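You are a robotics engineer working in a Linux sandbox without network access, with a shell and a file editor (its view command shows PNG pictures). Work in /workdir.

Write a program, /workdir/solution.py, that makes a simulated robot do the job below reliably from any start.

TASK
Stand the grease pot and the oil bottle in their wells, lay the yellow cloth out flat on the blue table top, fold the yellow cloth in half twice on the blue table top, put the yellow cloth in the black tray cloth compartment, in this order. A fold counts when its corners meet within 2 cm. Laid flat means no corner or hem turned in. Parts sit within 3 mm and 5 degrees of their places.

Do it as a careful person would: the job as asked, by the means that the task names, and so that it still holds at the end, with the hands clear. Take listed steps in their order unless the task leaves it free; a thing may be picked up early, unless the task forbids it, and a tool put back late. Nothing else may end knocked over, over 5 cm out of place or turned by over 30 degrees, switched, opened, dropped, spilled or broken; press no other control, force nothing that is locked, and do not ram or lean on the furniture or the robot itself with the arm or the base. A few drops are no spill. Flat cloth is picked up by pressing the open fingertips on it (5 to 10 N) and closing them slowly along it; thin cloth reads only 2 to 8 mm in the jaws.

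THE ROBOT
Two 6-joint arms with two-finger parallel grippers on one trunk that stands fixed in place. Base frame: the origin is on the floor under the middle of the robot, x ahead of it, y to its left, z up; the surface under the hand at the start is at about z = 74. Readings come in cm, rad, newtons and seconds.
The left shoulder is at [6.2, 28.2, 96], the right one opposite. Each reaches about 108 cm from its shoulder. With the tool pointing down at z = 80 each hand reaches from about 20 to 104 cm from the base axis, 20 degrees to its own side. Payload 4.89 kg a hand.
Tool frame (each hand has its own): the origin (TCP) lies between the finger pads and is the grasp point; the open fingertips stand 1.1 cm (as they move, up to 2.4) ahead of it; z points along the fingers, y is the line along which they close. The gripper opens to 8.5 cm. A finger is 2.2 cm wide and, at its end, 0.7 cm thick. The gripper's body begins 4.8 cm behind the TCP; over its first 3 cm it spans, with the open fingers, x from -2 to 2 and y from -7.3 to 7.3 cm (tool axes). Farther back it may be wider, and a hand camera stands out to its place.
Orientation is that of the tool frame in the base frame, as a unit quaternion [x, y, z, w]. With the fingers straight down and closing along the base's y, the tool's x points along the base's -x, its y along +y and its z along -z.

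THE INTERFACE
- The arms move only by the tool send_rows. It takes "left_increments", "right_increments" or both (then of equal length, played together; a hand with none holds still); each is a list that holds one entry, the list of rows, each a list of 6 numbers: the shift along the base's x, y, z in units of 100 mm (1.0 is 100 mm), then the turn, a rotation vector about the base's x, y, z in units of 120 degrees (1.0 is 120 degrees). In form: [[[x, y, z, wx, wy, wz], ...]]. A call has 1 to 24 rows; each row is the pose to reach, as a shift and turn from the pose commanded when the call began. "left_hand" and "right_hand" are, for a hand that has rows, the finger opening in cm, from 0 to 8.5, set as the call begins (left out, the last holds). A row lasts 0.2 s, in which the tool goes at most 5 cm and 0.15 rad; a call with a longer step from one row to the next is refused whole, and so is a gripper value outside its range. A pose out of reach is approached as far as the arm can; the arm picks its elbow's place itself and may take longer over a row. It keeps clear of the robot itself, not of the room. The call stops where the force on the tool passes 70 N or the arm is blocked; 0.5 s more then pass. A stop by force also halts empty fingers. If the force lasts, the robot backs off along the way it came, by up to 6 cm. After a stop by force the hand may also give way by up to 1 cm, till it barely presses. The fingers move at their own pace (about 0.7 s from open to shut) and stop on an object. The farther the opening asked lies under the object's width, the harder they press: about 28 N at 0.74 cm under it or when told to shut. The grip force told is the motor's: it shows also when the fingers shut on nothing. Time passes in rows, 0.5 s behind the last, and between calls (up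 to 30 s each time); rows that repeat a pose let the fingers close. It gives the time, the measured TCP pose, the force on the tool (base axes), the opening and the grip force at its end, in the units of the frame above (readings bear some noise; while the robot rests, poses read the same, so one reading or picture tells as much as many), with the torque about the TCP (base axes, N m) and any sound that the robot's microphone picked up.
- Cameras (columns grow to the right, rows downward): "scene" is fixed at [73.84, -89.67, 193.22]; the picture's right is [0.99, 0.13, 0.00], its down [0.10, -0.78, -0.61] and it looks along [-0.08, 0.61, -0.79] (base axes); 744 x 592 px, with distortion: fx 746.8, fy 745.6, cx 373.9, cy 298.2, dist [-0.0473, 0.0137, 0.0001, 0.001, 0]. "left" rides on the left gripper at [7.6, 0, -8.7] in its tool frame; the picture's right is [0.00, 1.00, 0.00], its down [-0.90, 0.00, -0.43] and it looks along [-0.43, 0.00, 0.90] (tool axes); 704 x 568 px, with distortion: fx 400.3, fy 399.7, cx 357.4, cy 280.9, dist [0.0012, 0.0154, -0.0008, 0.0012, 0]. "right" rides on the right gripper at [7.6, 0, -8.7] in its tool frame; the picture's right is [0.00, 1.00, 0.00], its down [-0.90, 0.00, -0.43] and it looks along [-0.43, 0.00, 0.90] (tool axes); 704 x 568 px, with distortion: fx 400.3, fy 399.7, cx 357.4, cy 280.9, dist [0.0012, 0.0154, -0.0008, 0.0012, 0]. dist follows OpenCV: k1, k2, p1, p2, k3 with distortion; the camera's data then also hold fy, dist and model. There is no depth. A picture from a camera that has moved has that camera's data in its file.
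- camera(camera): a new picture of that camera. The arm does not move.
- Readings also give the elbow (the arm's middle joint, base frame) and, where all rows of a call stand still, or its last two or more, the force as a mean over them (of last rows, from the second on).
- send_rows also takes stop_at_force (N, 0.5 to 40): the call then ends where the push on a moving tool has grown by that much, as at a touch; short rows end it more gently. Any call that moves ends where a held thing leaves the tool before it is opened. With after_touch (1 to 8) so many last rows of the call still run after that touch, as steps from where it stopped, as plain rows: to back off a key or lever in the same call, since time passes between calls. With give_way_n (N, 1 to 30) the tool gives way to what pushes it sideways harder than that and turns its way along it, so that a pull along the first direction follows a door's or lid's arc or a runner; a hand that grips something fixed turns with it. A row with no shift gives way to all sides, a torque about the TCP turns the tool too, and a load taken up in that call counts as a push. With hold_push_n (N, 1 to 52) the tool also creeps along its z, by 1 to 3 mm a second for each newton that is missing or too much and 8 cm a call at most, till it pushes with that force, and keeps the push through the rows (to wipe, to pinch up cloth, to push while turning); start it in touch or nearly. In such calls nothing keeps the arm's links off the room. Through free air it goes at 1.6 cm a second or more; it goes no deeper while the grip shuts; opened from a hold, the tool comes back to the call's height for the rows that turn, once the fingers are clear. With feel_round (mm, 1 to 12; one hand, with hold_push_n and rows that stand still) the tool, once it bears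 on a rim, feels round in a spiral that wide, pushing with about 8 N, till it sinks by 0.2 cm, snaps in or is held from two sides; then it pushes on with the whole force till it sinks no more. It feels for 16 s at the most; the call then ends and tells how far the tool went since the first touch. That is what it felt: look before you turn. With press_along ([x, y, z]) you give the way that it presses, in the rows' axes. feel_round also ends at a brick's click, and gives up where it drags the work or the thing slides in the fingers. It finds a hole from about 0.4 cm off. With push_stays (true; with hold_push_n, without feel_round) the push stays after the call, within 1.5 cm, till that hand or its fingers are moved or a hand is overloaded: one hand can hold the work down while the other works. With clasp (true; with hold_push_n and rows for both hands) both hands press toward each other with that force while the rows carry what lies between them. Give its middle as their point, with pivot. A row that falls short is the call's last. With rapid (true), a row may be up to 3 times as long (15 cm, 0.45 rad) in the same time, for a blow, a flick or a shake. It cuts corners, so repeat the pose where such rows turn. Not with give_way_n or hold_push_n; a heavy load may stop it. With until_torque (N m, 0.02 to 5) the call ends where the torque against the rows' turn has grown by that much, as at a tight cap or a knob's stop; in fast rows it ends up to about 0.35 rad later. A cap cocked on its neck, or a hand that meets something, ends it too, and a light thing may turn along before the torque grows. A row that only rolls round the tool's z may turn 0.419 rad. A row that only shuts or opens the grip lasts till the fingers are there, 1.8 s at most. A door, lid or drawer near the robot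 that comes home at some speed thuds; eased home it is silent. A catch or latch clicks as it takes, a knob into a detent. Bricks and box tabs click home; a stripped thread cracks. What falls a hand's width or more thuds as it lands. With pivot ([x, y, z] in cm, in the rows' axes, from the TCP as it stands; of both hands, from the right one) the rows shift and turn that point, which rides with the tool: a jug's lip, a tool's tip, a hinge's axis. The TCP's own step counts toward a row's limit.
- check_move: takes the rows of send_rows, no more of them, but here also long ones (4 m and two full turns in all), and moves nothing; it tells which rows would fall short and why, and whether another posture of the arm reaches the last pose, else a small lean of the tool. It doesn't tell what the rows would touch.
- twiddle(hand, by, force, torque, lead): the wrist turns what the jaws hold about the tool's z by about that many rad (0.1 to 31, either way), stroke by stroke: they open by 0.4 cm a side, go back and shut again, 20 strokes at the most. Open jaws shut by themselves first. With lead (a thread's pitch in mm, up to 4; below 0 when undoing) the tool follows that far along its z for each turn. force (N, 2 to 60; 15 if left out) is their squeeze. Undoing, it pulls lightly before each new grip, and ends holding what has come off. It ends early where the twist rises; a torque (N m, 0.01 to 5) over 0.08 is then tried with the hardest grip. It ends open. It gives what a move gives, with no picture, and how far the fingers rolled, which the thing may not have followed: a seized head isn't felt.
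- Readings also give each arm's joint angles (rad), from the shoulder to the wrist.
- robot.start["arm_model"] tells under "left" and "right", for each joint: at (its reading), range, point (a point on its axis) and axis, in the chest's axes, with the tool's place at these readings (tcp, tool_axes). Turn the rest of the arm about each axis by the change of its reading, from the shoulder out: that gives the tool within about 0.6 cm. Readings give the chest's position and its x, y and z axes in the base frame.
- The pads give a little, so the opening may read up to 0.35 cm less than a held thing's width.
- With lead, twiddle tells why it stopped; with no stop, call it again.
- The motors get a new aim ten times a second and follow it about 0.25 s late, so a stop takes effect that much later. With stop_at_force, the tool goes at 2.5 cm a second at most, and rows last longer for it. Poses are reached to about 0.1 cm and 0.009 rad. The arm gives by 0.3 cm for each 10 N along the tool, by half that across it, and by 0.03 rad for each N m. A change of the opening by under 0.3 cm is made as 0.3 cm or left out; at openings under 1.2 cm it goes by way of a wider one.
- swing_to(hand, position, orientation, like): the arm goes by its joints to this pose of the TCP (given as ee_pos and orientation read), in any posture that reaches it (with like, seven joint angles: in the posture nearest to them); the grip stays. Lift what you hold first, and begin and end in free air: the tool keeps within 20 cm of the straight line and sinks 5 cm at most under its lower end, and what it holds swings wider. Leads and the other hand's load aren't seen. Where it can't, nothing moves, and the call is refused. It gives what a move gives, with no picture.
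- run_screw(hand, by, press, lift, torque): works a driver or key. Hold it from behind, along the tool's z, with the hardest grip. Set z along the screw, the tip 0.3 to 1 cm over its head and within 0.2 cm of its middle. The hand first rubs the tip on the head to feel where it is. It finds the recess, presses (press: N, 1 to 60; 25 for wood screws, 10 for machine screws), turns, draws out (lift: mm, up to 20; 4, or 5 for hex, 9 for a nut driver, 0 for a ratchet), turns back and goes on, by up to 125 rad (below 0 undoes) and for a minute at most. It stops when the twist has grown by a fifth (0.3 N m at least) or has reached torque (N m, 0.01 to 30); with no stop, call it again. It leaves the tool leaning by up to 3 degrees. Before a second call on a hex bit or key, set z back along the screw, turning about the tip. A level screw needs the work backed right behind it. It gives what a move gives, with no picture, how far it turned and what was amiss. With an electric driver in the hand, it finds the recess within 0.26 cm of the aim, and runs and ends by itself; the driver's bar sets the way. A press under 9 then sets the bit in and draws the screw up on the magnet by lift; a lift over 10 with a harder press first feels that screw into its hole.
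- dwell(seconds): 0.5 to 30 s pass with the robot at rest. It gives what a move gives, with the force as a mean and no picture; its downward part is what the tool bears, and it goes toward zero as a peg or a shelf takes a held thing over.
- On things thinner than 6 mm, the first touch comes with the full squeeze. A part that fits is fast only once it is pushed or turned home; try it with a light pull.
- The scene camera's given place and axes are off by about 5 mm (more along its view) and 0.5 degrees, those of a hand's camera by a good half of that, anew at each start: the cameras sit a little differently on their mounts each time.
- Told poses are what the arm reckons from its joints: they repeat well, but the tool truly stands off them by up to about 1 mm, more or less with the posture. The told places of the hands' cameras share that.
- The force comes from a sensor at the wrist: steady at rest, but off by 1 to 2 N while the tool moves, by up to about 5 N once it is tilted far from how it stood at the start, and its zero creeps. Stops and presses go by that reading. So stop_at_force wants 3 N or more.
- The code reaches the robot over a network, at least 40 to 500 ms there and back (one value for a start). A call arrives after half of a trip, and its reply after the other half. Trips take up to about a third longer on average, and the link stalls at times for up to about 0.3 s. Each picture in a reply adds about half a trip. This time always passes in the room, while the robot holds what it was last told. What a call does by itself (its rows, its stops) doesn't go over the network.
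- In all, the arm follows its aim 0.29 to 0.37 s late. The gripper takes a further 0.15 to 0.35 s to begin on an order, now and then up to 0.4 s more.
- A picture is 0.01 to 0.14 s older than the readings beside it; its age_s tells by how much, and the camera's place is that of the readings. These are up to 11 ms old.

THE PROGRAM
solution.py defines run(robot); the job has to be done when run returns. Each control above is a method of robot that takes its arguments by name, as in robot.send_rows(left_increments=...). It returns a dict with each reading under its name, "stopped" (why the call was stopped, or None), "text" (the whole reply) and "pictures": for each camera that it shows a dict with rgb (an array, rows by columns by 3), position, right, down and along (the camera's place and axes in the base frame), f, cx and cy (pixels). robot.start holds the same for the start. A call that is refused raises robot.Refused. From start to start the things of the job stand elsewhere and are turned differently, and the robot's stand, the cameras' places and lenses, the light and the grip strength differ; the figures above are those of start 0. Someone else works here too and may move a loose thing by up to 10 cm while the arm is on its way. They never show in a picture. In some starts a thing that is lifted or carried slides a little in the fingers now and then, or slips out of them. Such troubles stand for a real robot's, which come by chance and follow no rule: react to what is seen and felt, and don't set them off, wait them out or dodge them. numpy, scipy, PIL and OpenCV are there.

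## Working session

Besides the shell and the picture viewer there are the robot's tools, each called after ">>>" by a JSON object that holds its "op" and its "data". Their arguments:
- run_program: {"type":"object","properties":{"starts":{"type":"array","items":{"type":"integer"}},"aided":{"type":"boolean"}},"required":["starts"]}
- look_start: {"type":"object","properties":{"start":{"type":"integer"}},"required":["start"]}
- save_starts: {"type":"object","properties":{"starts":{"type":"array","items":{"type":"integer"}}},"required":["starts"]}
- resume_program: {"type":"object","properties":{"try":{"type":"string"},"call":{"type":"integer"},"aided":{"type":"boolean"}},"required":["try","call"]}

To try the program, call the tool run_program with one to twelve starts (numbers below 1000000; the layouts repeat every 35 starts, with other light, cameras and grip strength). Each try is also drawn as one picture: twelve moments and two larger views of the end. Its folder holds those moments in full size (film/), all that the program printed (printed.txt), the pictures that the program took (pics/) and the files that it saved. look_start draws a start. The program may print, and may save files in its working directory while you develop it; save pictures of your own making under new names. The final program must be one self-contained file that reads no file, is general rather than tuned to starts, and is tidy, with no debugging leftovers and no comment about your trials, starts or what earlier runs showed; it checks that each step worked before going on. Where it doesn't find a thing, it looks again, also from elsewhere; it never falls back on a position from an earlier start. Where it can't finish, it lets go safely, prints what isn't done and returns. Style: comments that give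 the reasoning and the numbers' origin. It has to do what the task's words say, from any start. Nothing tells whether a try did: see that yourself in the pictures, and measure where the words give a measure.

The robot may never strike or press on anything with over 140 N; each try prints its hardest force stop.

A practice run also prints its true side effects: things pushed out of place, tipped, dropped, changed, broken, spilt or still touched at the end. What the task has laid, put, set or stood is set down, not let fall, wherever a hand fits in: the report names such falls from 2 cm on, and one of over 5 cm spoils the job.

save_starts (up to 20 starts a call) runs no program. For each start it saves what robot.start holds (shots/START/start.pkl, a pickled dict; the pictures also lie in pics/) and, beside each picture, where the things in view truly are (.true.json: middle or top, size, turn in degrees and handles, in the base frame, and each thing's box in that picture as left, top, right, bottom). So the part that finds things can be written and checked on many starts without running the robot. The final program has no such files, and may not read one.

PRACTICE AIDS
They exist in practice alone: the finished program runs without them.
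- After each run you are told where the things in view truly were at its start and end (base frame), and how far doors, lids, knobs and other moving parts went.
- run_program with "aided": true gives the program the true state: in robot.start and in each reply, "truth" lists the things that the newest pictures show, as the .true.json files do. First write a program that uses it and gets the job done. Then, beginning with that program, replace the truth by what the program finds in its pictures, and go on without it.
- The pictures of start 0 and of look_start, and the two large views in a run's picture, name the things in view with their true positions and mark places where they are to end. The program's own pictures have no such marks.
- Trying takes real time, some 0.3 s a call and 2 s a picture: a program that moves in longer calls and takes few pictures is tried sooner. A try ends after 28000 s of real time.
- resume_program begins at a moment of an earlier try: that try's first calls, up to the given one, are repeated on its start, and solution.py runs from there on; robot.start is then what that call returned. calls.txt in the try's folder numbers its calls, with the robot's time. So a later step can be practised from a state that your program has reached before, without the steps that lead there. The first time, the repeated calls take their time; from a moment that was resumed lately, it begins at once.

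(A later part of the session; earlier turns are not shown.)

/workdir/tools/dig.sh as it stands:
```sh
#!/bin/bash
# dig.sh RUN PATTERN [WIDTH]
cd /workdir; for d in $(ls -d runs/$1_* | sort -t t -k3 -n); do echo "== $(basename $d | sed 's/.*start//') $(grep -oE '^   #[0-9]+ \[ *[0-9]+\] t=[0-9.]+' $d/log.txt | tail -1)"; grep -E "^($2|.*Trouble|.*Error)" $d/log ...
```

```bash
cd /workdir; tools/dig.sh 029 "QUAD|FOLD1|STACK (fold2|end)|SHAPE [12]" 150 | sed -E 's/ +/ /g'
```

```text
== 140 #246 [ 1017] t=513.0
QUAD 958 [30.7 30.3 31.8 31.3] [1.1 0.2 0.4 1.1] [0.3 0.4 0.4 0.1] shear 0.1 0:2.6/1.8 1:0.3/1.2 2:0.2/0.0 3:1.9/1.0
QUAD 969 [31. 30.9 31.6 30.9] [0. 0. 0.7 1. ] [0.7 0.3 0.1 0.1] shear 0.1 2:0.6/1.1 1:0.7/1.1 0:0.3/0.1 3:1.8/0.0
QUAD 947 [30.3 30.6 31. 31.1] [0. 0.1 0.8 0. ] [0.3 0.5 0.1 0.4] shear -0.0 1:0.6/0.9 0:0.4/0.0 3:1.8/0.0 2:0.3/1.3
FOLD1 plan (0, 0, 1, 0.7) [[-0.7, 0.01], [-0.7, 0.01]] [[0.0, 0.0], [0.0, 0.0]]
SHAPE 1 496 [15.8 30.9 15.9 31.9] [0.4 0. 0. 1.1] [0.2 0.1 0.1 0.4] [ 51. -11.4]
FOLD1 [-0.8 1.3 1.6] [0.2 0.4 1.6]
SHAPE 2 259 [15.6 18. 16.1 15.4] [0.5 2.1 0.3 0.3] [1.2 0.4 0.4 0.4] [ 51.6 -10.9]
STACK fold2 3d 5.6 xy 5.0 [(0, [0.4, -1.2, 1.4]), (3, [0.8, -0.8, 0.0]), (2, [-2.4, 2.6, 0.0]), (1, [1.3, -0.7, 2.6])]
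STACK end 3d 4.5 xy 4.0 [(0, [0.4, -1.0, 1.1]), (3, [0.1, -0.9, 0.4]), (2, [-1.6, 2.5, 0.4]), (1, [1.1, -0.5, 2.5])]
== 141 #320 [ 965] t=573.7
QUAD 950 [30.4 31.3 31.6 30. ] [0. 0.3 0.2 0.8] [0.2 0.2 0.4 0.2] shear 0.0 2:0.5/1.0 3:0.5/0.1 0:0.5/0.6 1:0.8/0.0
FOLD1 plan (5, 0, 1, 0.7) [[-0.7, 0.01], [-0.7, 0.01]] [[0.0, 0.0], [0.0, 0.0]]
SHAPE 1 516 [15.8 31.5 16.9 31.7] [0.3 0. 0. 0.5] [0.3 0.4 0.5 0.1] [ 45.7 -21.2]
FOLD1 [-3.1 -0.5 0.6] [-0.1 -0.7 0. ]
SHAPE 2 268 [16.7 16.3 16.4 16.4] [1.4 0.8 0.5 0.2] [0.1 0.2 0.2 0.2] [ 41.4 -20.8]
STACK fold2 3d 3.3 xy 3.3 [(0, [0.1, -0.6, 0.0]), (1, [1.7, -0.3, 0.0]), (2, [-1.4, 0.8, 0.0]), (3, [-0.2, 0.1, 0.4])]
STACK end 3d 3.3 xy 3.3 [(0, [0.2, -0.4, 0.4]), (1, [1.6, -0.4, 0.4]), (2, [-1.5, 0.8, 0.4]), (3, [-0.3, 0.1, 0.8])]
== 144 #210 [ 942] t=444.0
QUAD 915 [29.6 30.5 31.3 29.7] [0.3 0. 0.5 0.4] [0.5 0.1 0.3 0.2] shear 1.4 0:1.7/2.0 3:0.2/1.1 2:0.2/0.0 1:0.3/0.0
QUAD 955 [30.4 30.9 31. 31.2] [0. 0.4 0.1 0. ] [0.2 0.2 0.2 0.6] shear -0.8 3:0.3/1.1 0:0.2/0.0 1:0.5/1.0 2:0.5/0.9
FOLD1 plan (0, 0, 1, 0.7) [[-0.7, 0.0], [-0.7, 0.0]] [[0.0, 0.0], [0.0, 0.0]]
SHAPE 1 493 [15.6 31.1 15.7 32.1] [0.9 0. 0.2 0.5] [0.5 0.3 0.1 0.5] [ 41.7 -11.2]
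FOLD1 [0.2 0.8 1.2] [-0.7 0.6 1.2]
SHAPE 2 262 [17.4 16.3 16.1 15.3] [0.4 0.7 0.7 0.2] [0.1 0.1 0.3 0.3] [ 41.9 -11.3]
STACK fold2 3d 2.7 xy 2.4 [(0, [-0.5, -0.8, 1.0]), (1, [1.0, -0.5, 0.0]), (2, [0.6, 0.8, 0.0]), (3, [-1.2, 0.5, 1.2])]
STACK end 3d 2.7 xy 2.3 [(0, [-0.1, -0.2, 2.1]), (1, [0.9, -0.7, 0.8]), (2, [-0.2, 0.1, 0.4]), (3, [-0.7, 0.9, 2.2])]
== 145 #178 [ 670] t=338.1
QUAD 932 [28.8 30.7 32.1 30.8] [0. 0. 0.8 0.2] [0.3 1. 0.3 0.4] shear 2.3 2:0.3/0.9 3:0.2/0.2 0:0.6/0.0 1:0.5/0.7
QUAD 965 [30.7 31.5 30.9 31.1] [0. 0.4 0.3 0.1] [0.3 0.1 0.2 0.4] shear 0.6 0:0.4/1.0 3:0.9/1.3 2:0.1/0.2 1:0.6/0.0
FOLD1 plan (0, 0, -1, 0.7) [[0.7, -0.0], [0.7, -0.0]] [[0.0, 0.0], [0.0, 0.0]]
SHAPE 1 498 [15.9 31.6 15.7 31.5] [0.2 0.3 0. 0.1] [0.1 0.2 0.2 0.1] [ 62.1 -21.4]
FOLD1 [-0.4 -0.4 -0.1] [ 0.3 -1.4 -1.6]
SHAPE 2 269 [14.9 17.3 16.7 17.6] [1.6 1.1 0.3 0.9] [0.1 0.5 0.2 1.5] [ 62.2 -21.9]
STACK fold2 3d 5.7 xy 5.2 [(3, [-1.6, 0.2, 3.0]), (2, [0.7, 2.2, 2.3]), (1, [0.5, 0.5, 0.6]), (0, [0.6, -3.0, 0.0])]
STACK end 3d 4.8 xy 4.3 [(3, [-1.5, 1.2, 2.5]), (2, [0.2, 0.5, 0.4]), (1, [0.5, 0.8, 0.4]), (0, [0.9, -2.4, 0.4])]
== 146 #190 [ 747] t=405.8
QUAD 887 [29.2 32. 31.2 27.1] [0. 0.7 0.8 0.4] [1. 0.4 0.3 0.2] shear -1.9 3:1.2/1.8 0:1.1/0.7 1:0.7/0.0 2:0.6/0.0
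QUAD 986 [31.3 31.9 31.2 31.2] [0. 0.3 0.2 0. ] [0.1 0.3 0.1 0.3] shear 0.2 1:0.2/1.2 0:0.2/0.0 3:1.2/1.6 2:0.4/1.4
FOLD1 plan (0, 0, 1, 0.7) [[-0.7, 0.0], [-0.7, 0.0]] [[0.0, 0.0], [0.0, 0.0]]
SHAPE 1 504 [15.9 31.7 15.9 31.8] [0.2 0.1 0.1 0.4] [0.1 0.1 0.2 0.1] [46.8 -6.2]
FOLD1 [ 1. -0.1 2.1] [0.6 0.1 1.2]
SHAPE 2 252 [15. 14.7 16.6 18. ] [1.2 0. 0.4 0.5] [0.3 0.3 0.1 1. ] [47.2 -6.7]
STACK fold2 3d 4.0 xy 3.8 [(0, [-1.0, 0.4, 2.2]), (3, [0.5, -2.6, 0.7]), (2, [0.2, 1.2, 0.0]), (1, [0.4, 0.8, 2.8])]
STACK end 3d 4.2 xy 4.1 [(0, [-0.7, 1.2, 1.6]), (3, [1.0, -1.8, 1.4]), (2, [-0.4, -1.4, 0.4]), (1, [0.1, 2.2, 2.4])]
== 147 #304 [ 1124] t=629.2
QUAD 918 [28.5 31.7 29.7 31.2] [0. 0.4 0.5 0.2] [0.2 0.2 0.2 0.8] shear -0.8 3:1.9/0.3 0:0.2/0.0 1:0.9/1.0 2:1.3/1.2
QUAD 977 [31.1 31.8 31.2 31.1] [0.1 1.7 0.2 0. ] [0.2 0.2 0.1 0.2] shear 0.2 0:0.2/1.1 3:3.0/0.0 2:0.1/0.0 1:0.4/0.2
QUAD 963 [30.9 31.6 30.5 31.2] [0. 1.5 0.3 0.1] [0.1 0.3 0.1 0.6] shear 0.7 2:0.9/0.8 3:3.1/1.3 0:0.3/0.0 1:0.9/1.0
QUAD 950 [30.6 31.5 30.3 30.8] [0. 0. 1.7 0. ] [0.4 0.2 0.1 0.3] shear -0.3 1:1.0/0.0 2:0.7/0.8 3:3.2/1.3 0:0.9/0.0
QUAD 959 [29.9 30.8 32. 31.2] [0. 0.4 1.6 0.6] [0.7 0.1 0.2 0.3] shear -0.8 1:0.5/0.0 2:1.0/0.3 3:3.2/1.3 0:0.6/0.0
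<run_path>.Trouble: the cloth does not come to lie flat
<run_path>.Trouble: the cloth does not come to lie flat
== 152 #274 [ 1220] t=665.4
QUAD 944 [30.4 30.6 31. 31.3] [0. 0.4 2.5 0.1] [0.1 0.4 0.2 0.6] shear -1.1 1:0.2/1.1 0:0.2/0.0 3:3.7/0.2 2:0.5/1.0
QUAD 926 [29.9 31. 30. 31.2] [0.1 2.7 0.2 0. ] [0.2 0.2 0.3 0.5] shear 0.6 0:0.9/0.0 3:3.8/0.3 2:0.4/1.3 1:0.6/0.0
QUAD 917 [29.3 30.6 31.5 30.2] [0.2 0. 1. 2.6] [0.5 0.4 0.4 0.1] shear 1.9 2:1.1/0.4 1:0.6/0.0 0:0.7/0.0 3:3.7/0.3
QUAD 909 [31.1 31.8 29.2 28.9] [0. 1. 2.7 0.1] [0.4 0.1 0.3 1.2] shear -0.8 1:0.8/0.6 0:0.6/0.0 3:4.0/0.4 2:1.0/0.0
QUAD 911 [27.5 31.3 31. 31.2] [0.3 0. 1.9 0.1] [0.3 0.3 0.3 0.5] shear 0.2 1:0.8/0.9 2:0.4/1.1 3:2.5/0.0 0:0.5/1.1
QUAD 949 [30.5 31.5 30. 31.2] [0. 1.8 0. 0. ] [0.2 0.4 0.2 0.8] shear 0.5 2:0.9/0.2 3:2.3/0.0 0:0.5/1.3 1:1.2/0.0
<run_path>.Trouble: the cloth does not come to lie flat
<run_path>.Trouble: the cloth does not come to lie flat
== 153 #332 [ 1155] t=661.8
QUAD 930 [30.6 28.8 31.2 31.3] [0.8 0. 0.6 0. ] [1.8 1.1 0.2 0.1] shear 1.3 1:1.0/1.2 0:2.3/0.9 3:1.2/2.1 2:0.3/0.0
QUAD 902 [29.5 30.2 30.4 29.8] [0.5 0. 0.1 0.7] [0.3 0.1 0.1 0.8] shear 0.2 2:0.8/0.0 1:1.4/0.5 0:0.5/0.9 3:1.3/1.8
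QUAD 957 [29.1 30.8 32.5 31.6] [0.3 0.3 1.7 0.8] [1. 0.3 0.2 2.3] shear -1.3 1:2.6/0.9 2:1.4/1.7 3:1.7/0.0 0:0.6/0.0
QUAD 907 [28.8 30.2 31.5 30. ] [0. 0.4 0.2 0.6] [0.2 0.3 0.3 1.8] shear -1.2 3:1.2/1.7 2:1.1/0.5 1:0.3/0.0 0:0.8/1.0
<run_path>.Trouble: the cloth does not come to lie flat
<run_path>.Trouble: the cloth does not come to lie flat
== 164 #288 [ 1290] t=679.8
QUAD 965 [31.6 30.7 31.2 30.9] [0. 0.2 0.4 1.1] [0.6 0.3 0.2 0.1] shear -1.1 2:0.2/1.1 1:0.5/1.2 0:0.2/0.0 3:1.9/2.2
QUAD 953 [30. 31.2 31.4 31.3] [1.2 0.4 0.4 0.5] [0.1 0.3 0.1 0.8] shear -0.2 3:1.1/-2.1 0:0.9/1.2 1:0.2/0.0 2:0.7/1.2
QUAD 934 [28.8 31.9 30.7 31. ] [0.3 0.9 0.1 0.2] [0.1 0.1 0.1 0.7] shear -0.8 0:0.5/-2.6 3:1.3/0.9 2:0.1/0.2 1:0.3/0.0
QUAD 970 [31.2 31.2 30.9 31.5] [0.7 0.2 1.2 0. ] [0.2 0.1 0.1 0.5] shear 0.6 1:0.6/-0.6 0:0.1/0.0 3:1.3/0.9 2:1.2/0.0
QUAD 905 [31.4 28.7 31.4 28.8] [0. 0.5 0.3 1.2] [1.4 0.3 0.1 0.1] shear -0.2 2:0.5/-0.1 1:3.4/0.1 0:0.1/0.0 3:1.4/0.9
QUAD 985 [31.5 31.3 31.8 31. ] [0.3 0. 0.3 0.5] [0.3 0.1 0.3 0.2] shear -0.5 3:0.6/1.3 0:0.2/1.1 1:0.7/0.9 2:1.3/1.4
FOLD1 plan (0, 0, -1, 0.7) [[0.7, 0.0], [0.7, 0.0]] [[0.0, 0.0], [0.0, 0.0]]
SHAPE 1 503 [31.7 16. 31.9 15.8] [0.2 0. 1. 0.8] [0.2 0.6 0.6 0.1] [ 62.6 -41.5]
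FOLD1 [ 0.2 -1.3 -1.9] [-2.5 -0.7 -0.9]
SHAPE 2 250 [15.6 16.3 16. 15.3] [0.2 0.8 0. 0.1] [0.1 0.3 0.5 0.1] [ 62.1 -41.7]
STACK fold2 3d 2.7 xy 2.7 [(1, [0.6, 1.3, 1.2]), (2, [1.1, -0.9, 0.0]), (3, [-0.5, -0.4, 1.2]), (0, [-1.4, 0.1, 0.5])]
STACK end 3d 2.9 xy 2.9 [(1, [0.9, 1.3, 1.5]), (2, [1.0, -1.3, 0.4]), (3, [-0.4, -0.2, 1.6]), (0, [-1.4, 0.2, 0.8])]
== 165 #297 [ 1216] t=721.1
QUAD 981 [31.5 31. 31.8 31.2] [0. 0. 1.6 0.3] [0.3 0.1 0.2 0.2] shear -0.4 1:0.2/1.2 2:0.1/1.1 3:3.5/0.0 0:0.5/0.4
QUAD 985 [31.3 31.1 31.6 31.6] [0. 0. 0.3 1.6] [0.2 0.1 0.3 0.2] shear 0.9 0:0.3/0.2 1:0.4/0.9 2:0.6/1.2 3:3.7/0.0
QUAD 949 [30.4 31.9 29.6 31.4] [0. 0.3 1.6 0. ] [0.2 0.4 0.1 0.8] shear 0.2 1:1.0/0.0 2:0.5/1.2 3:3.7/0.0 0:0.2/0.0
QUAD 974 [31.1 32.5 31.4 30.3] [1.9 0.3 0.7 0. ] [0.1 0.1 0.4 0.1] shear 0.8 3:2.2/1.7 2:0.1/0.0 1:1.3/1.0 0:1.1/1.6
QUAD 969 [31.2 31.5 31.6 30.4] [0. 0. 0.5 2.4] [0.8 0.3 0.4 0.1] shear -0.1 0:1.6/0.5 1:0.2/0.4 2:0.9/1.3 3:4.2/0.0
QUAD 955 [30.2 31.8 30.3 31.4] [0. 0.5 2.1 0. ] [0.2 0.2 0.1 0.5] shear 0.2 1:1.0/0.0 2:0.7/1.3 3:3.9/0.0 0:0.7/0.0
QUAD 977 [31.5 31. 32.2 30.6] [1.6 0.1 0.3 0. ] [0.5 0.1 0.2 0.1] shear -0.2 3:2.9/1.9 2:0.6/0.4 1:1.0/1.3 0:0.6/1.3
QUAD 932 [31.6 31.4 32. 27.6] [1.1 0. 0.3 0.2] [0.5 0.1 0.1 0.1] shear -1.4 3:4.7/2.5 2:0.2/0.9 1:0.6/0.9 0:0.6/1.0
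QUAD 944 [30.8 31.6 32.2 28.6] [0. 0.2 0. 2.7] [1.7 0.1 0.3 1.1] shear -0.9 0:2.4/0.0 1:0.4/0.3 2:0.1/0.5 3:5.6/0.0
<run_path>.Trouble: the cloth does not come to lie flat
<run_path>.Trouble: the cloth does not come to lie flat
== 169 #188 [ 802] t=368.6
QUAD 987 [31.4 31.7 31.2 31.3] [0.2 0.1 0.1 0. ] [0.2 0.2 0.1 0.2] shear 0.3 0:0.2/0.0 3:0.9/1.5 2:0.1/0.0 1:0.3/0.0
FOLD1 plan (0, 0, 1, 0.7) [[-0.7, 0.0], [-0.7, 0.0]] [[0.0, 0.0], [0.0, 0.0]]
SHAPE 1 494 [15.7 31.5 15.6 31.6] [0.4 0.2 0.1 0.1] [0.1 0.1 0.1 0.2] [ 41.9 -11.2]
FOLD1 [-0.4 -0.6 0.2] [-1.3 -1.2 0. ]
SHAPE 2 243 [15.8 15.1 15.2 16.6] [1.6 0.4 0.5 0.1] [0.7 0.3 0.3 0.1] [ 42. -10.7]
STACK fold2 3d 3.3 xy 3.3 [(3, [0.0, 1.4, 0.4]), (2, [0.7, -1.9, 0.0]), (1, [0.5, 0.1, 0.0]), (0, [-1.4, 0.4, 0.2])]
STACK end 3d 3.7 xy 3.7 [(3, [0.7, 1.7, 0.7]), (2, [0.2, -2.0, 0.4]), (1, [-0.1, -0.5, 0.4]), (0, [-0.8, 0.7, 0.9])]
== 173 #194 [ 802] t=413.7
QUAD 976 [31.4 30.6 31.6 31.3] [0.8 0. 0.7 0.1] [0.6 0.5 0.2 0.2] shear 0.0 1:0.6/0.0 0:0.5/0.9 3:1.5/2.0 2:0.3/0.7
QUAD 987 [31.2 31.6 31.5 31.3] [0.2 0. 0.6 0.5] [0.4 0.1 0.2 0.1] shear -0.2 3:0.4/0.0 0:0.4/0.2 1:1.2/1.3 2:0.5/0.0
FOLD1 plan (0, 0, -1, 0.7) [[0.7, -0.0], [0.7, -0.0]] [[0.0, 0.0], [0.0, 0.0]]
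SHAPE 1 498 [15.4 32. 16.1 31.3] [0.6 0.4 0. 0.3] [0.1 0.6 0.2 0.1] [67.1 -6.8]
FOLD1 [-0.8 0.2 0.1] [ 0.3 -4.8 -1.9]
SHAPE 2 257 [15.7 17.5 16.2 15.4] [0.2 1.8 0.4 0.6] [0.8 0.4 0.3 0.1] [67.1 -6.5]
STACK fold2 3d 3.7 xy 2.3 [(1, [-0.2, 0.7, 3.3]), (2, [0.5, 0.8, 0.1]), (3, [-1.2, -0.8, 0.0]), (0, [0.8, -0.7, 0.8])]
STACK end 3d 3.9 xy 3.0 [(1, [-0.8, 1.3, 2.9]), (2, [0.6, 0.0, 0.4]), (3, [-0.2, -1.6, 0.4]), (0, [0.3, 0.2, 1.0])]
```

```bash
cd /workdir; ls; ls dev tools tmp | head -120; wc -l dev/*.py; cat build.sh
```

```text
build.sh
dev
pics
runs
shots
solution.py
start0
tmp
tools
dev:
a_core.py
b_vision.py
c_bench.py
d_parts.py
dbg.py
e1.py
e10.py
e11.py
e12.py
e13.py
e14.py
e15.py
e16.py
e17.py
e18.py
e19.py
e2.py
e3.py
e4.py
e5.py
e6.py
e7.py
e8.py
e9.py
e_cloth.py
explib.py
f_fold.py
r1.py
r2.py
t_all.py
t_flat.py
t_parts.py
x_common.py
x_more.py
x_new.py
x_vis.py

tmp:
b.png
c.py
feas.py
feas2.py
ins.txt
m.jpg
m1.jpg
m2.jpg
m3.jpg
m4.jpg
mock_start0
mock_start113
mock_start183
mock_start253
mock_start393
mock_start43
mock_start78
mock_start8
mounts.pkl
pp.py
res.txt
shear.py
sv.py
sv2.py
t1.py
tables.pkl

tools:
dig.sh
grid.py
mock.py
mont.py
off.py
pk.py
rows.py
seq.py
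st.py
   250 dev/a_core.py
   127 dev/b_vision.py
   198 dev/c_bench.py
   201 dev/d_parts.py
    70 dev/dbg.py
    32 dev/e1.py
    38 dev/e10.py
    37 dev/e11.py
    43 dev/e12.py
    47 dev/e13.py
    22 dev/e14.py
    10 dev/e15.py
    53 dev/e16.py
    11 dev/e17.py
    19 dev/e18.py
    65 dev/e19.py
    29 dev/e2.py
    15 dev/e3.py
    25 dev/e4.py
    15 dev/e5.py
    49 dev/e6.py
    98 dev/e7.py
    42 dev/e8.py
    59 dev/e9.py
   322 dev/e_cloth.py
    74 dev/explib.py
   172 dev/f_fold.py
     5 dev/r1.py
    35 dev/r2.py
    20 dev/t_all.py
    10 dev/t_flat.py
     8 dev/t_parts.py
   212 dev/x_common.py
    62 dev/x_more.py
    63 dev/x_new.py
    19 dev/x_vis.py
  2557 total
#!/bin/bash
# build.sh MAIN : development build
cd /workdir; cat dev/a_core.py dev/b_vision.py dev/c_bench.py dev/d_parts.py $(ls dev/e_cloth.py dev/f_fold.py 2>/dev/null) dev/dbg.py "$@" > solution.py; python3 -m pyflakes solution.py 2>/dev/null | head; python3 -c "compile(open('/workdir/solution.py').read(),'s','exec')"
```

```bash
cd /workdir; cat dev/a_core.py
```

```text
import itertools
from typing import NamedTuple

import cv2
import numpy as np
from scipy.optimize import least_squares
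from scipy.spatial.transform import Rotation

HANDS = ("left", "right")
SIDE = {"left": 1.0, "right": -1.0}
UP = np.array([0.0, 0.0, 1.0])


class Trouble(Exception):
    """A step cannot be finished; the message says why."""


# ---------------------------------------------------------------------------
# Geometry. Lengths are in cm and angles in rad, in the base frame.
# A hand's pose is [x, y, z, yaw, lean x, lean y]: the place of the shut
# fingertips, the turn about the vertical, and the way in which the fingers
# lean off the vertical, times the angle. At yaw 0 the jaws close along y and
# the hand's camera is on the robot's side of the fingers.
# ---------------------------------------------------------------------------

TIP = 2.45  # shut fingertips ahead of the TCP (robot data; a touch reads the same)
FINGERS_DOWN = np.diag([-1.0, 1.0, -1.0])


def unit(v):
    return np.asarray(v, float) / max(np.linalg.norm(v), 1e-9)


def dist(a, b):
    return float(np.linalg.norm(np.subtract(a, b)))


def heading(v):
    return float(np.arctan2(v[1], v[0]))


def towards(angle):
    return np.array([np.cos(angle), np.sin(angle)])


def left_of(v):
    return np.array([-v[1], v[0]])


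def wrap(angle, period=2 * np.pi):
    return (angle + period / 2) % period - period / 2


def pose(xy, z, yaw=0.0, lean=(0.0, 0.0)):
    return np.array([xy[0], xy[1], z, yaw, lean[0], lean[1]], float)


def raised(p, by):
    return p + [0, 0, by, 0, 0, 0]


def axes_of(p):
    """The tool's axes at pose p, as columns."""
    lean = cv2.Rodrigues(np.array([p[5], -p[4], 0.0]))[0]
    return lean @ cv2.Rodrigues(UP * p[3])[0] @ FINGERS_DOWN


def tcp_of(p):
    return p[:3] - TIP * axes_of(p)[:, 2]


def between(a, b, count):
    """count poses from a (left out) to b."""
    return [a + (b - a) * k / count for k in range(1, count + 1)]


# ---------------------------------------------------------------------------
# The arms' shape, to choose poses that are in reach and clear of each other,
# the table and the wall. The lengths are those of robot.start["arm_model"].
# ---------------------------------------------------------------------------

ARM_FOOT = np.array([6.0, 42.0, 96.0])  # left arm's first axis, at shoulder height
SHOULDER_IN, WRIST_IN = 13.8, 13.3      # offsets out of the arm's plane
UPPER_ARM, FOREARM, WRIST_LINK, WRIST_TO_TCP = 42.5, 39.2, 10.0, 24.2
LONGEST = 80.0     # of 81.7 stretched out; beyond it the elbow has to race
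ROLL_LIMIT = 2.9   # the last joint ends at 3.05


class Arm:
    """One arm's posture (elbow up, as it starts) with its hand at pose p."""

    def __init__(self, hand, p):
        side, tool = SIDE[hand], axes_of(p)
        foot = ARM_FOOT * [1, side, 1]
        tcp = p[:3] - TIP * tool[:, 2]
        wrist = tcp - WRIST_TO_TCP * tool[:, 2]
        span = max(dist(wrist[:2], foot[:2]), WRIST_IN + 1)
        self.bearing = heading(wrist - foot) + side * np.arcsin(WRIST_IN / span)
        ahead = np.append(towards(self.bearing), 0)
        across = np.append(left_of(ahead), 0)
        link = unit(np.cross(tool[:, 2], across))
        inner = wrist - WRIST_LINK * link
        outer = inner + side * WRIST_IN * across
        self.stretch = dist(outer, foot)
        cosine = (UPPER_ARM**2 + self.stretch**2 - FOREARM**2) / (2 * UPPER_ARM * self.stretch)
        rise = np.arctan2(outer[2] - foot[2], (outer - foot) @ ahead) + np.arccos(np.clip(cosine, -1, 1))
        elbow = foot + UPPER_ARM * (np.cos(rise) * ahead + np.sin(rise) * UP)
        inwards = -side * SHOULDER_IN * across
        self.fits = 22 < self.stretch <= LONGEST and abs(p[3] - self.bearing) < ROLL_LIMIT

        def on_tool(x, y, z):
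            return tcp + tool @ [x, y, z]

        # Rods (from, to, radius); the joints' housings overhang by about 2 cm.
        self.rods = [
            (foot + inwards, elbow + inwards, 6.5),
            (elbow, outer, 5.0),
            (outer + 2 * side * across, inner, 5.0),
            (inner - 2 * link, wrist, 5.0),
            (wrist - 2 * tool[:, 2], on_tool(0, 0, -10), 4.5),
            (on_tool(0, 0, -11), on_tool(7.6, 0, -9.7), 2.8),  # camera
            (on_tool(0, -5, -6), on_tool(0, 5, -6), 2.3),      # knuckles
        ]

    def balls(self):
        """The rods as rows of (x, y, z, radius)."""
        rows = []
        for a, b, radius in self.rods:
            along = np.linspace(0, 1, int(dist(a, b) / 4) + 2)[:, None]
            rows.append(np.column_stack([a + along * (b - a), np.full(len(along), radius)]))
        return np.vstack(rows)


def fingers_at(p, gap):
    """The two fingers as rows of (x, y, z, radius); they thicken towards the knuckles."""
    tool = axes_of(p)
    return np.array([[*(p[:3] + tool @ [0, side * (gap / 2 + out), -back]), radius]
                     for side in (-1, 1) for out, back, radius in ((0.1, 1.2, 1.1), (0.3, 3, 1.2), (1.2, 5, 1.7))])


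def clearance(left, right):
    """The least gap between the two arms at these poses."""
    a, b = Arm("left", left).balls(), Arm("right", right).balls()
    gaps = np.linalg.norm(a[:, None, :3] - b[None, :, :3], axis=2) - a[:, None, 3] - b[None, :, 3]
    return float(gaps.min())


def within_reach(hand, p, along=None, most=1.0):
    """p, leaning outwards by as little as brings it into reach.

    A lean pulls the wrist back towards the shoulder. With along (a unit
    vector), the fingers lean only along that line.
    """
    outwards = unit(p[:2] - ARM_FOOT[:2] * [1, SIDE[hand]])
    way = outwards if along is None else along * np.sign(along @ outwards)
    for angle in np.arange(0, most + 0.01, 0.04):
        leaning = p + np.r_[0, 0, 0, 0, angle * way]
        if Arm(hand, leaning).stretch <= LONGEST - 0.5:
            break
    return leaning


# ---------------------------------------------------------------------------
# Moving and feeling
# ---------------------------------------------------------------------------

ROW_TURN = 0.13  # rad in a row, of the 0.15 allowed
OPEN = 8.5


class Body:
    """The robot's controls, in terms of poses."""

    def __init__(self, robot):
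        self.robot = robot
        self.readings = robot.start

    def at(self, hand):
        tool = Rotation.from_quat(self.readings[hand + "_orientation"]).as_matrix()
        fingers = tool[:, 2]
        lean = unit(fingers[:2]) * np.arccos(np.clip(-fingers[2], -1, 1))
        upright = cv2.Rodrigues(np.array([-lean[1], lean[0], 0.0]))[0] @ tool
        tip = np.array(self.readings[hand + "_ee_pos"]) + TIP * fingers
        p = pose(tip, tip[2], heading(-upright[:, 0]), lean)
        bearing = Arm(hand, p).bearing
        p[3] = bearing + wrap(p[3] - bearing)  # the side on which the last joint stands
        return p

    def gap(self, hand):
        return self.readings[hand + "_finger_gap"]

    def squeeze(self, hand):
        return self.readings[hand + "_grasp_force"]

    def force(self, hand):
        return np.array(self.readings[hand + "_contact_force"])

    def send(self, rows, jaws=None, **options):
        for hand, hand_rows in rows.items():
            options[hand + "_increments"] = [hand_rows]
            if jaws and hand in jaws:
                options[hand + "_hand"] = float(np.clip(jaws[hand], 0, OPEN))
        self.readings = self.robot.send_rows(**options)

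    def stay(self, hands, rows=1, jaws=None, **options):
        self.send({hand: [[0.0] * 6] * rows for hand in hands}, jaws, **options)

    def set_jaws(self, jaws):
        self.stay(list(jaws), 1, jaws)

    def follow(self, paths, speed=4.5, jaws=None, **options):
        """Takes each hand through its poses (equally many for both), at speed cm a row.

        Tells whether the hands arrived without a stop.
        """
        paths = {hand: np.array([self.at(hand), *poses]) for hand, poses in paths.items()}
        costs = []
        for path in paths.values():
            steps = np.diff(path, axis=0)
            turns = np.linalg.norm(steps[:, 3:], axis=1)
            shifts = np.linalg.norm(steps[:, :3], axis=1) + TIP * np.linalg.norm(steps[:, 4:], axis=1)
            costs.append(np.maximum(shifts / speed, turns / ROW_TURN))
        marks = np.r_[0, np.cumsum(np.max(costs, axis=0) + 1e-6)]
        count = int(np.ceil(marks[-1]))
        samples = np.linspace(0, marks[-1], count + 1)[1:]
        for part in np.array_split(samples, int(np.ceil(count / 24))):
            rows, goals = {}, {}
            for hand, path in paths.items():
                now = self.at(hand)
                poses = np.column_stack([np.interp(part, marks, column) for column in path.T])
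                rows[hand] = [self.row(now, p) for p in poses]
                goals[hand] = poses[-1]
            self.send(rows, jaws, **options)
            short = any(dist(self.at(hand)[:3], goal[:3]) > 1.0 or abs(self.at(hand)[3] - goal[3]) > 0.1
                        for hand, goal in goals.items())
            if self.readings["stopped"] or short:
                return False
        return True

    def move(self, goals, speed=4.5, jaws=None, **options):
        return self.follow({hand: [p] for hand, p in goals.items()}, speed, jaws, **options)

    @staticmethod
    def row(start, goal):
        """A row of send_rows: its units are 10 cm and 120 degrees."""
        turn = Rotation.from_matrix(axes_of(goal) @ axes_of(start).T).as_rotvec()
        return [*map(float, (tcp_of(goal) - tcp_of(start)) / 10), *map(float, turn / np.radians(120))]

    def picture(self, camera):
        return self.robot.camera(camera=camera)["pictures"][camera]
```

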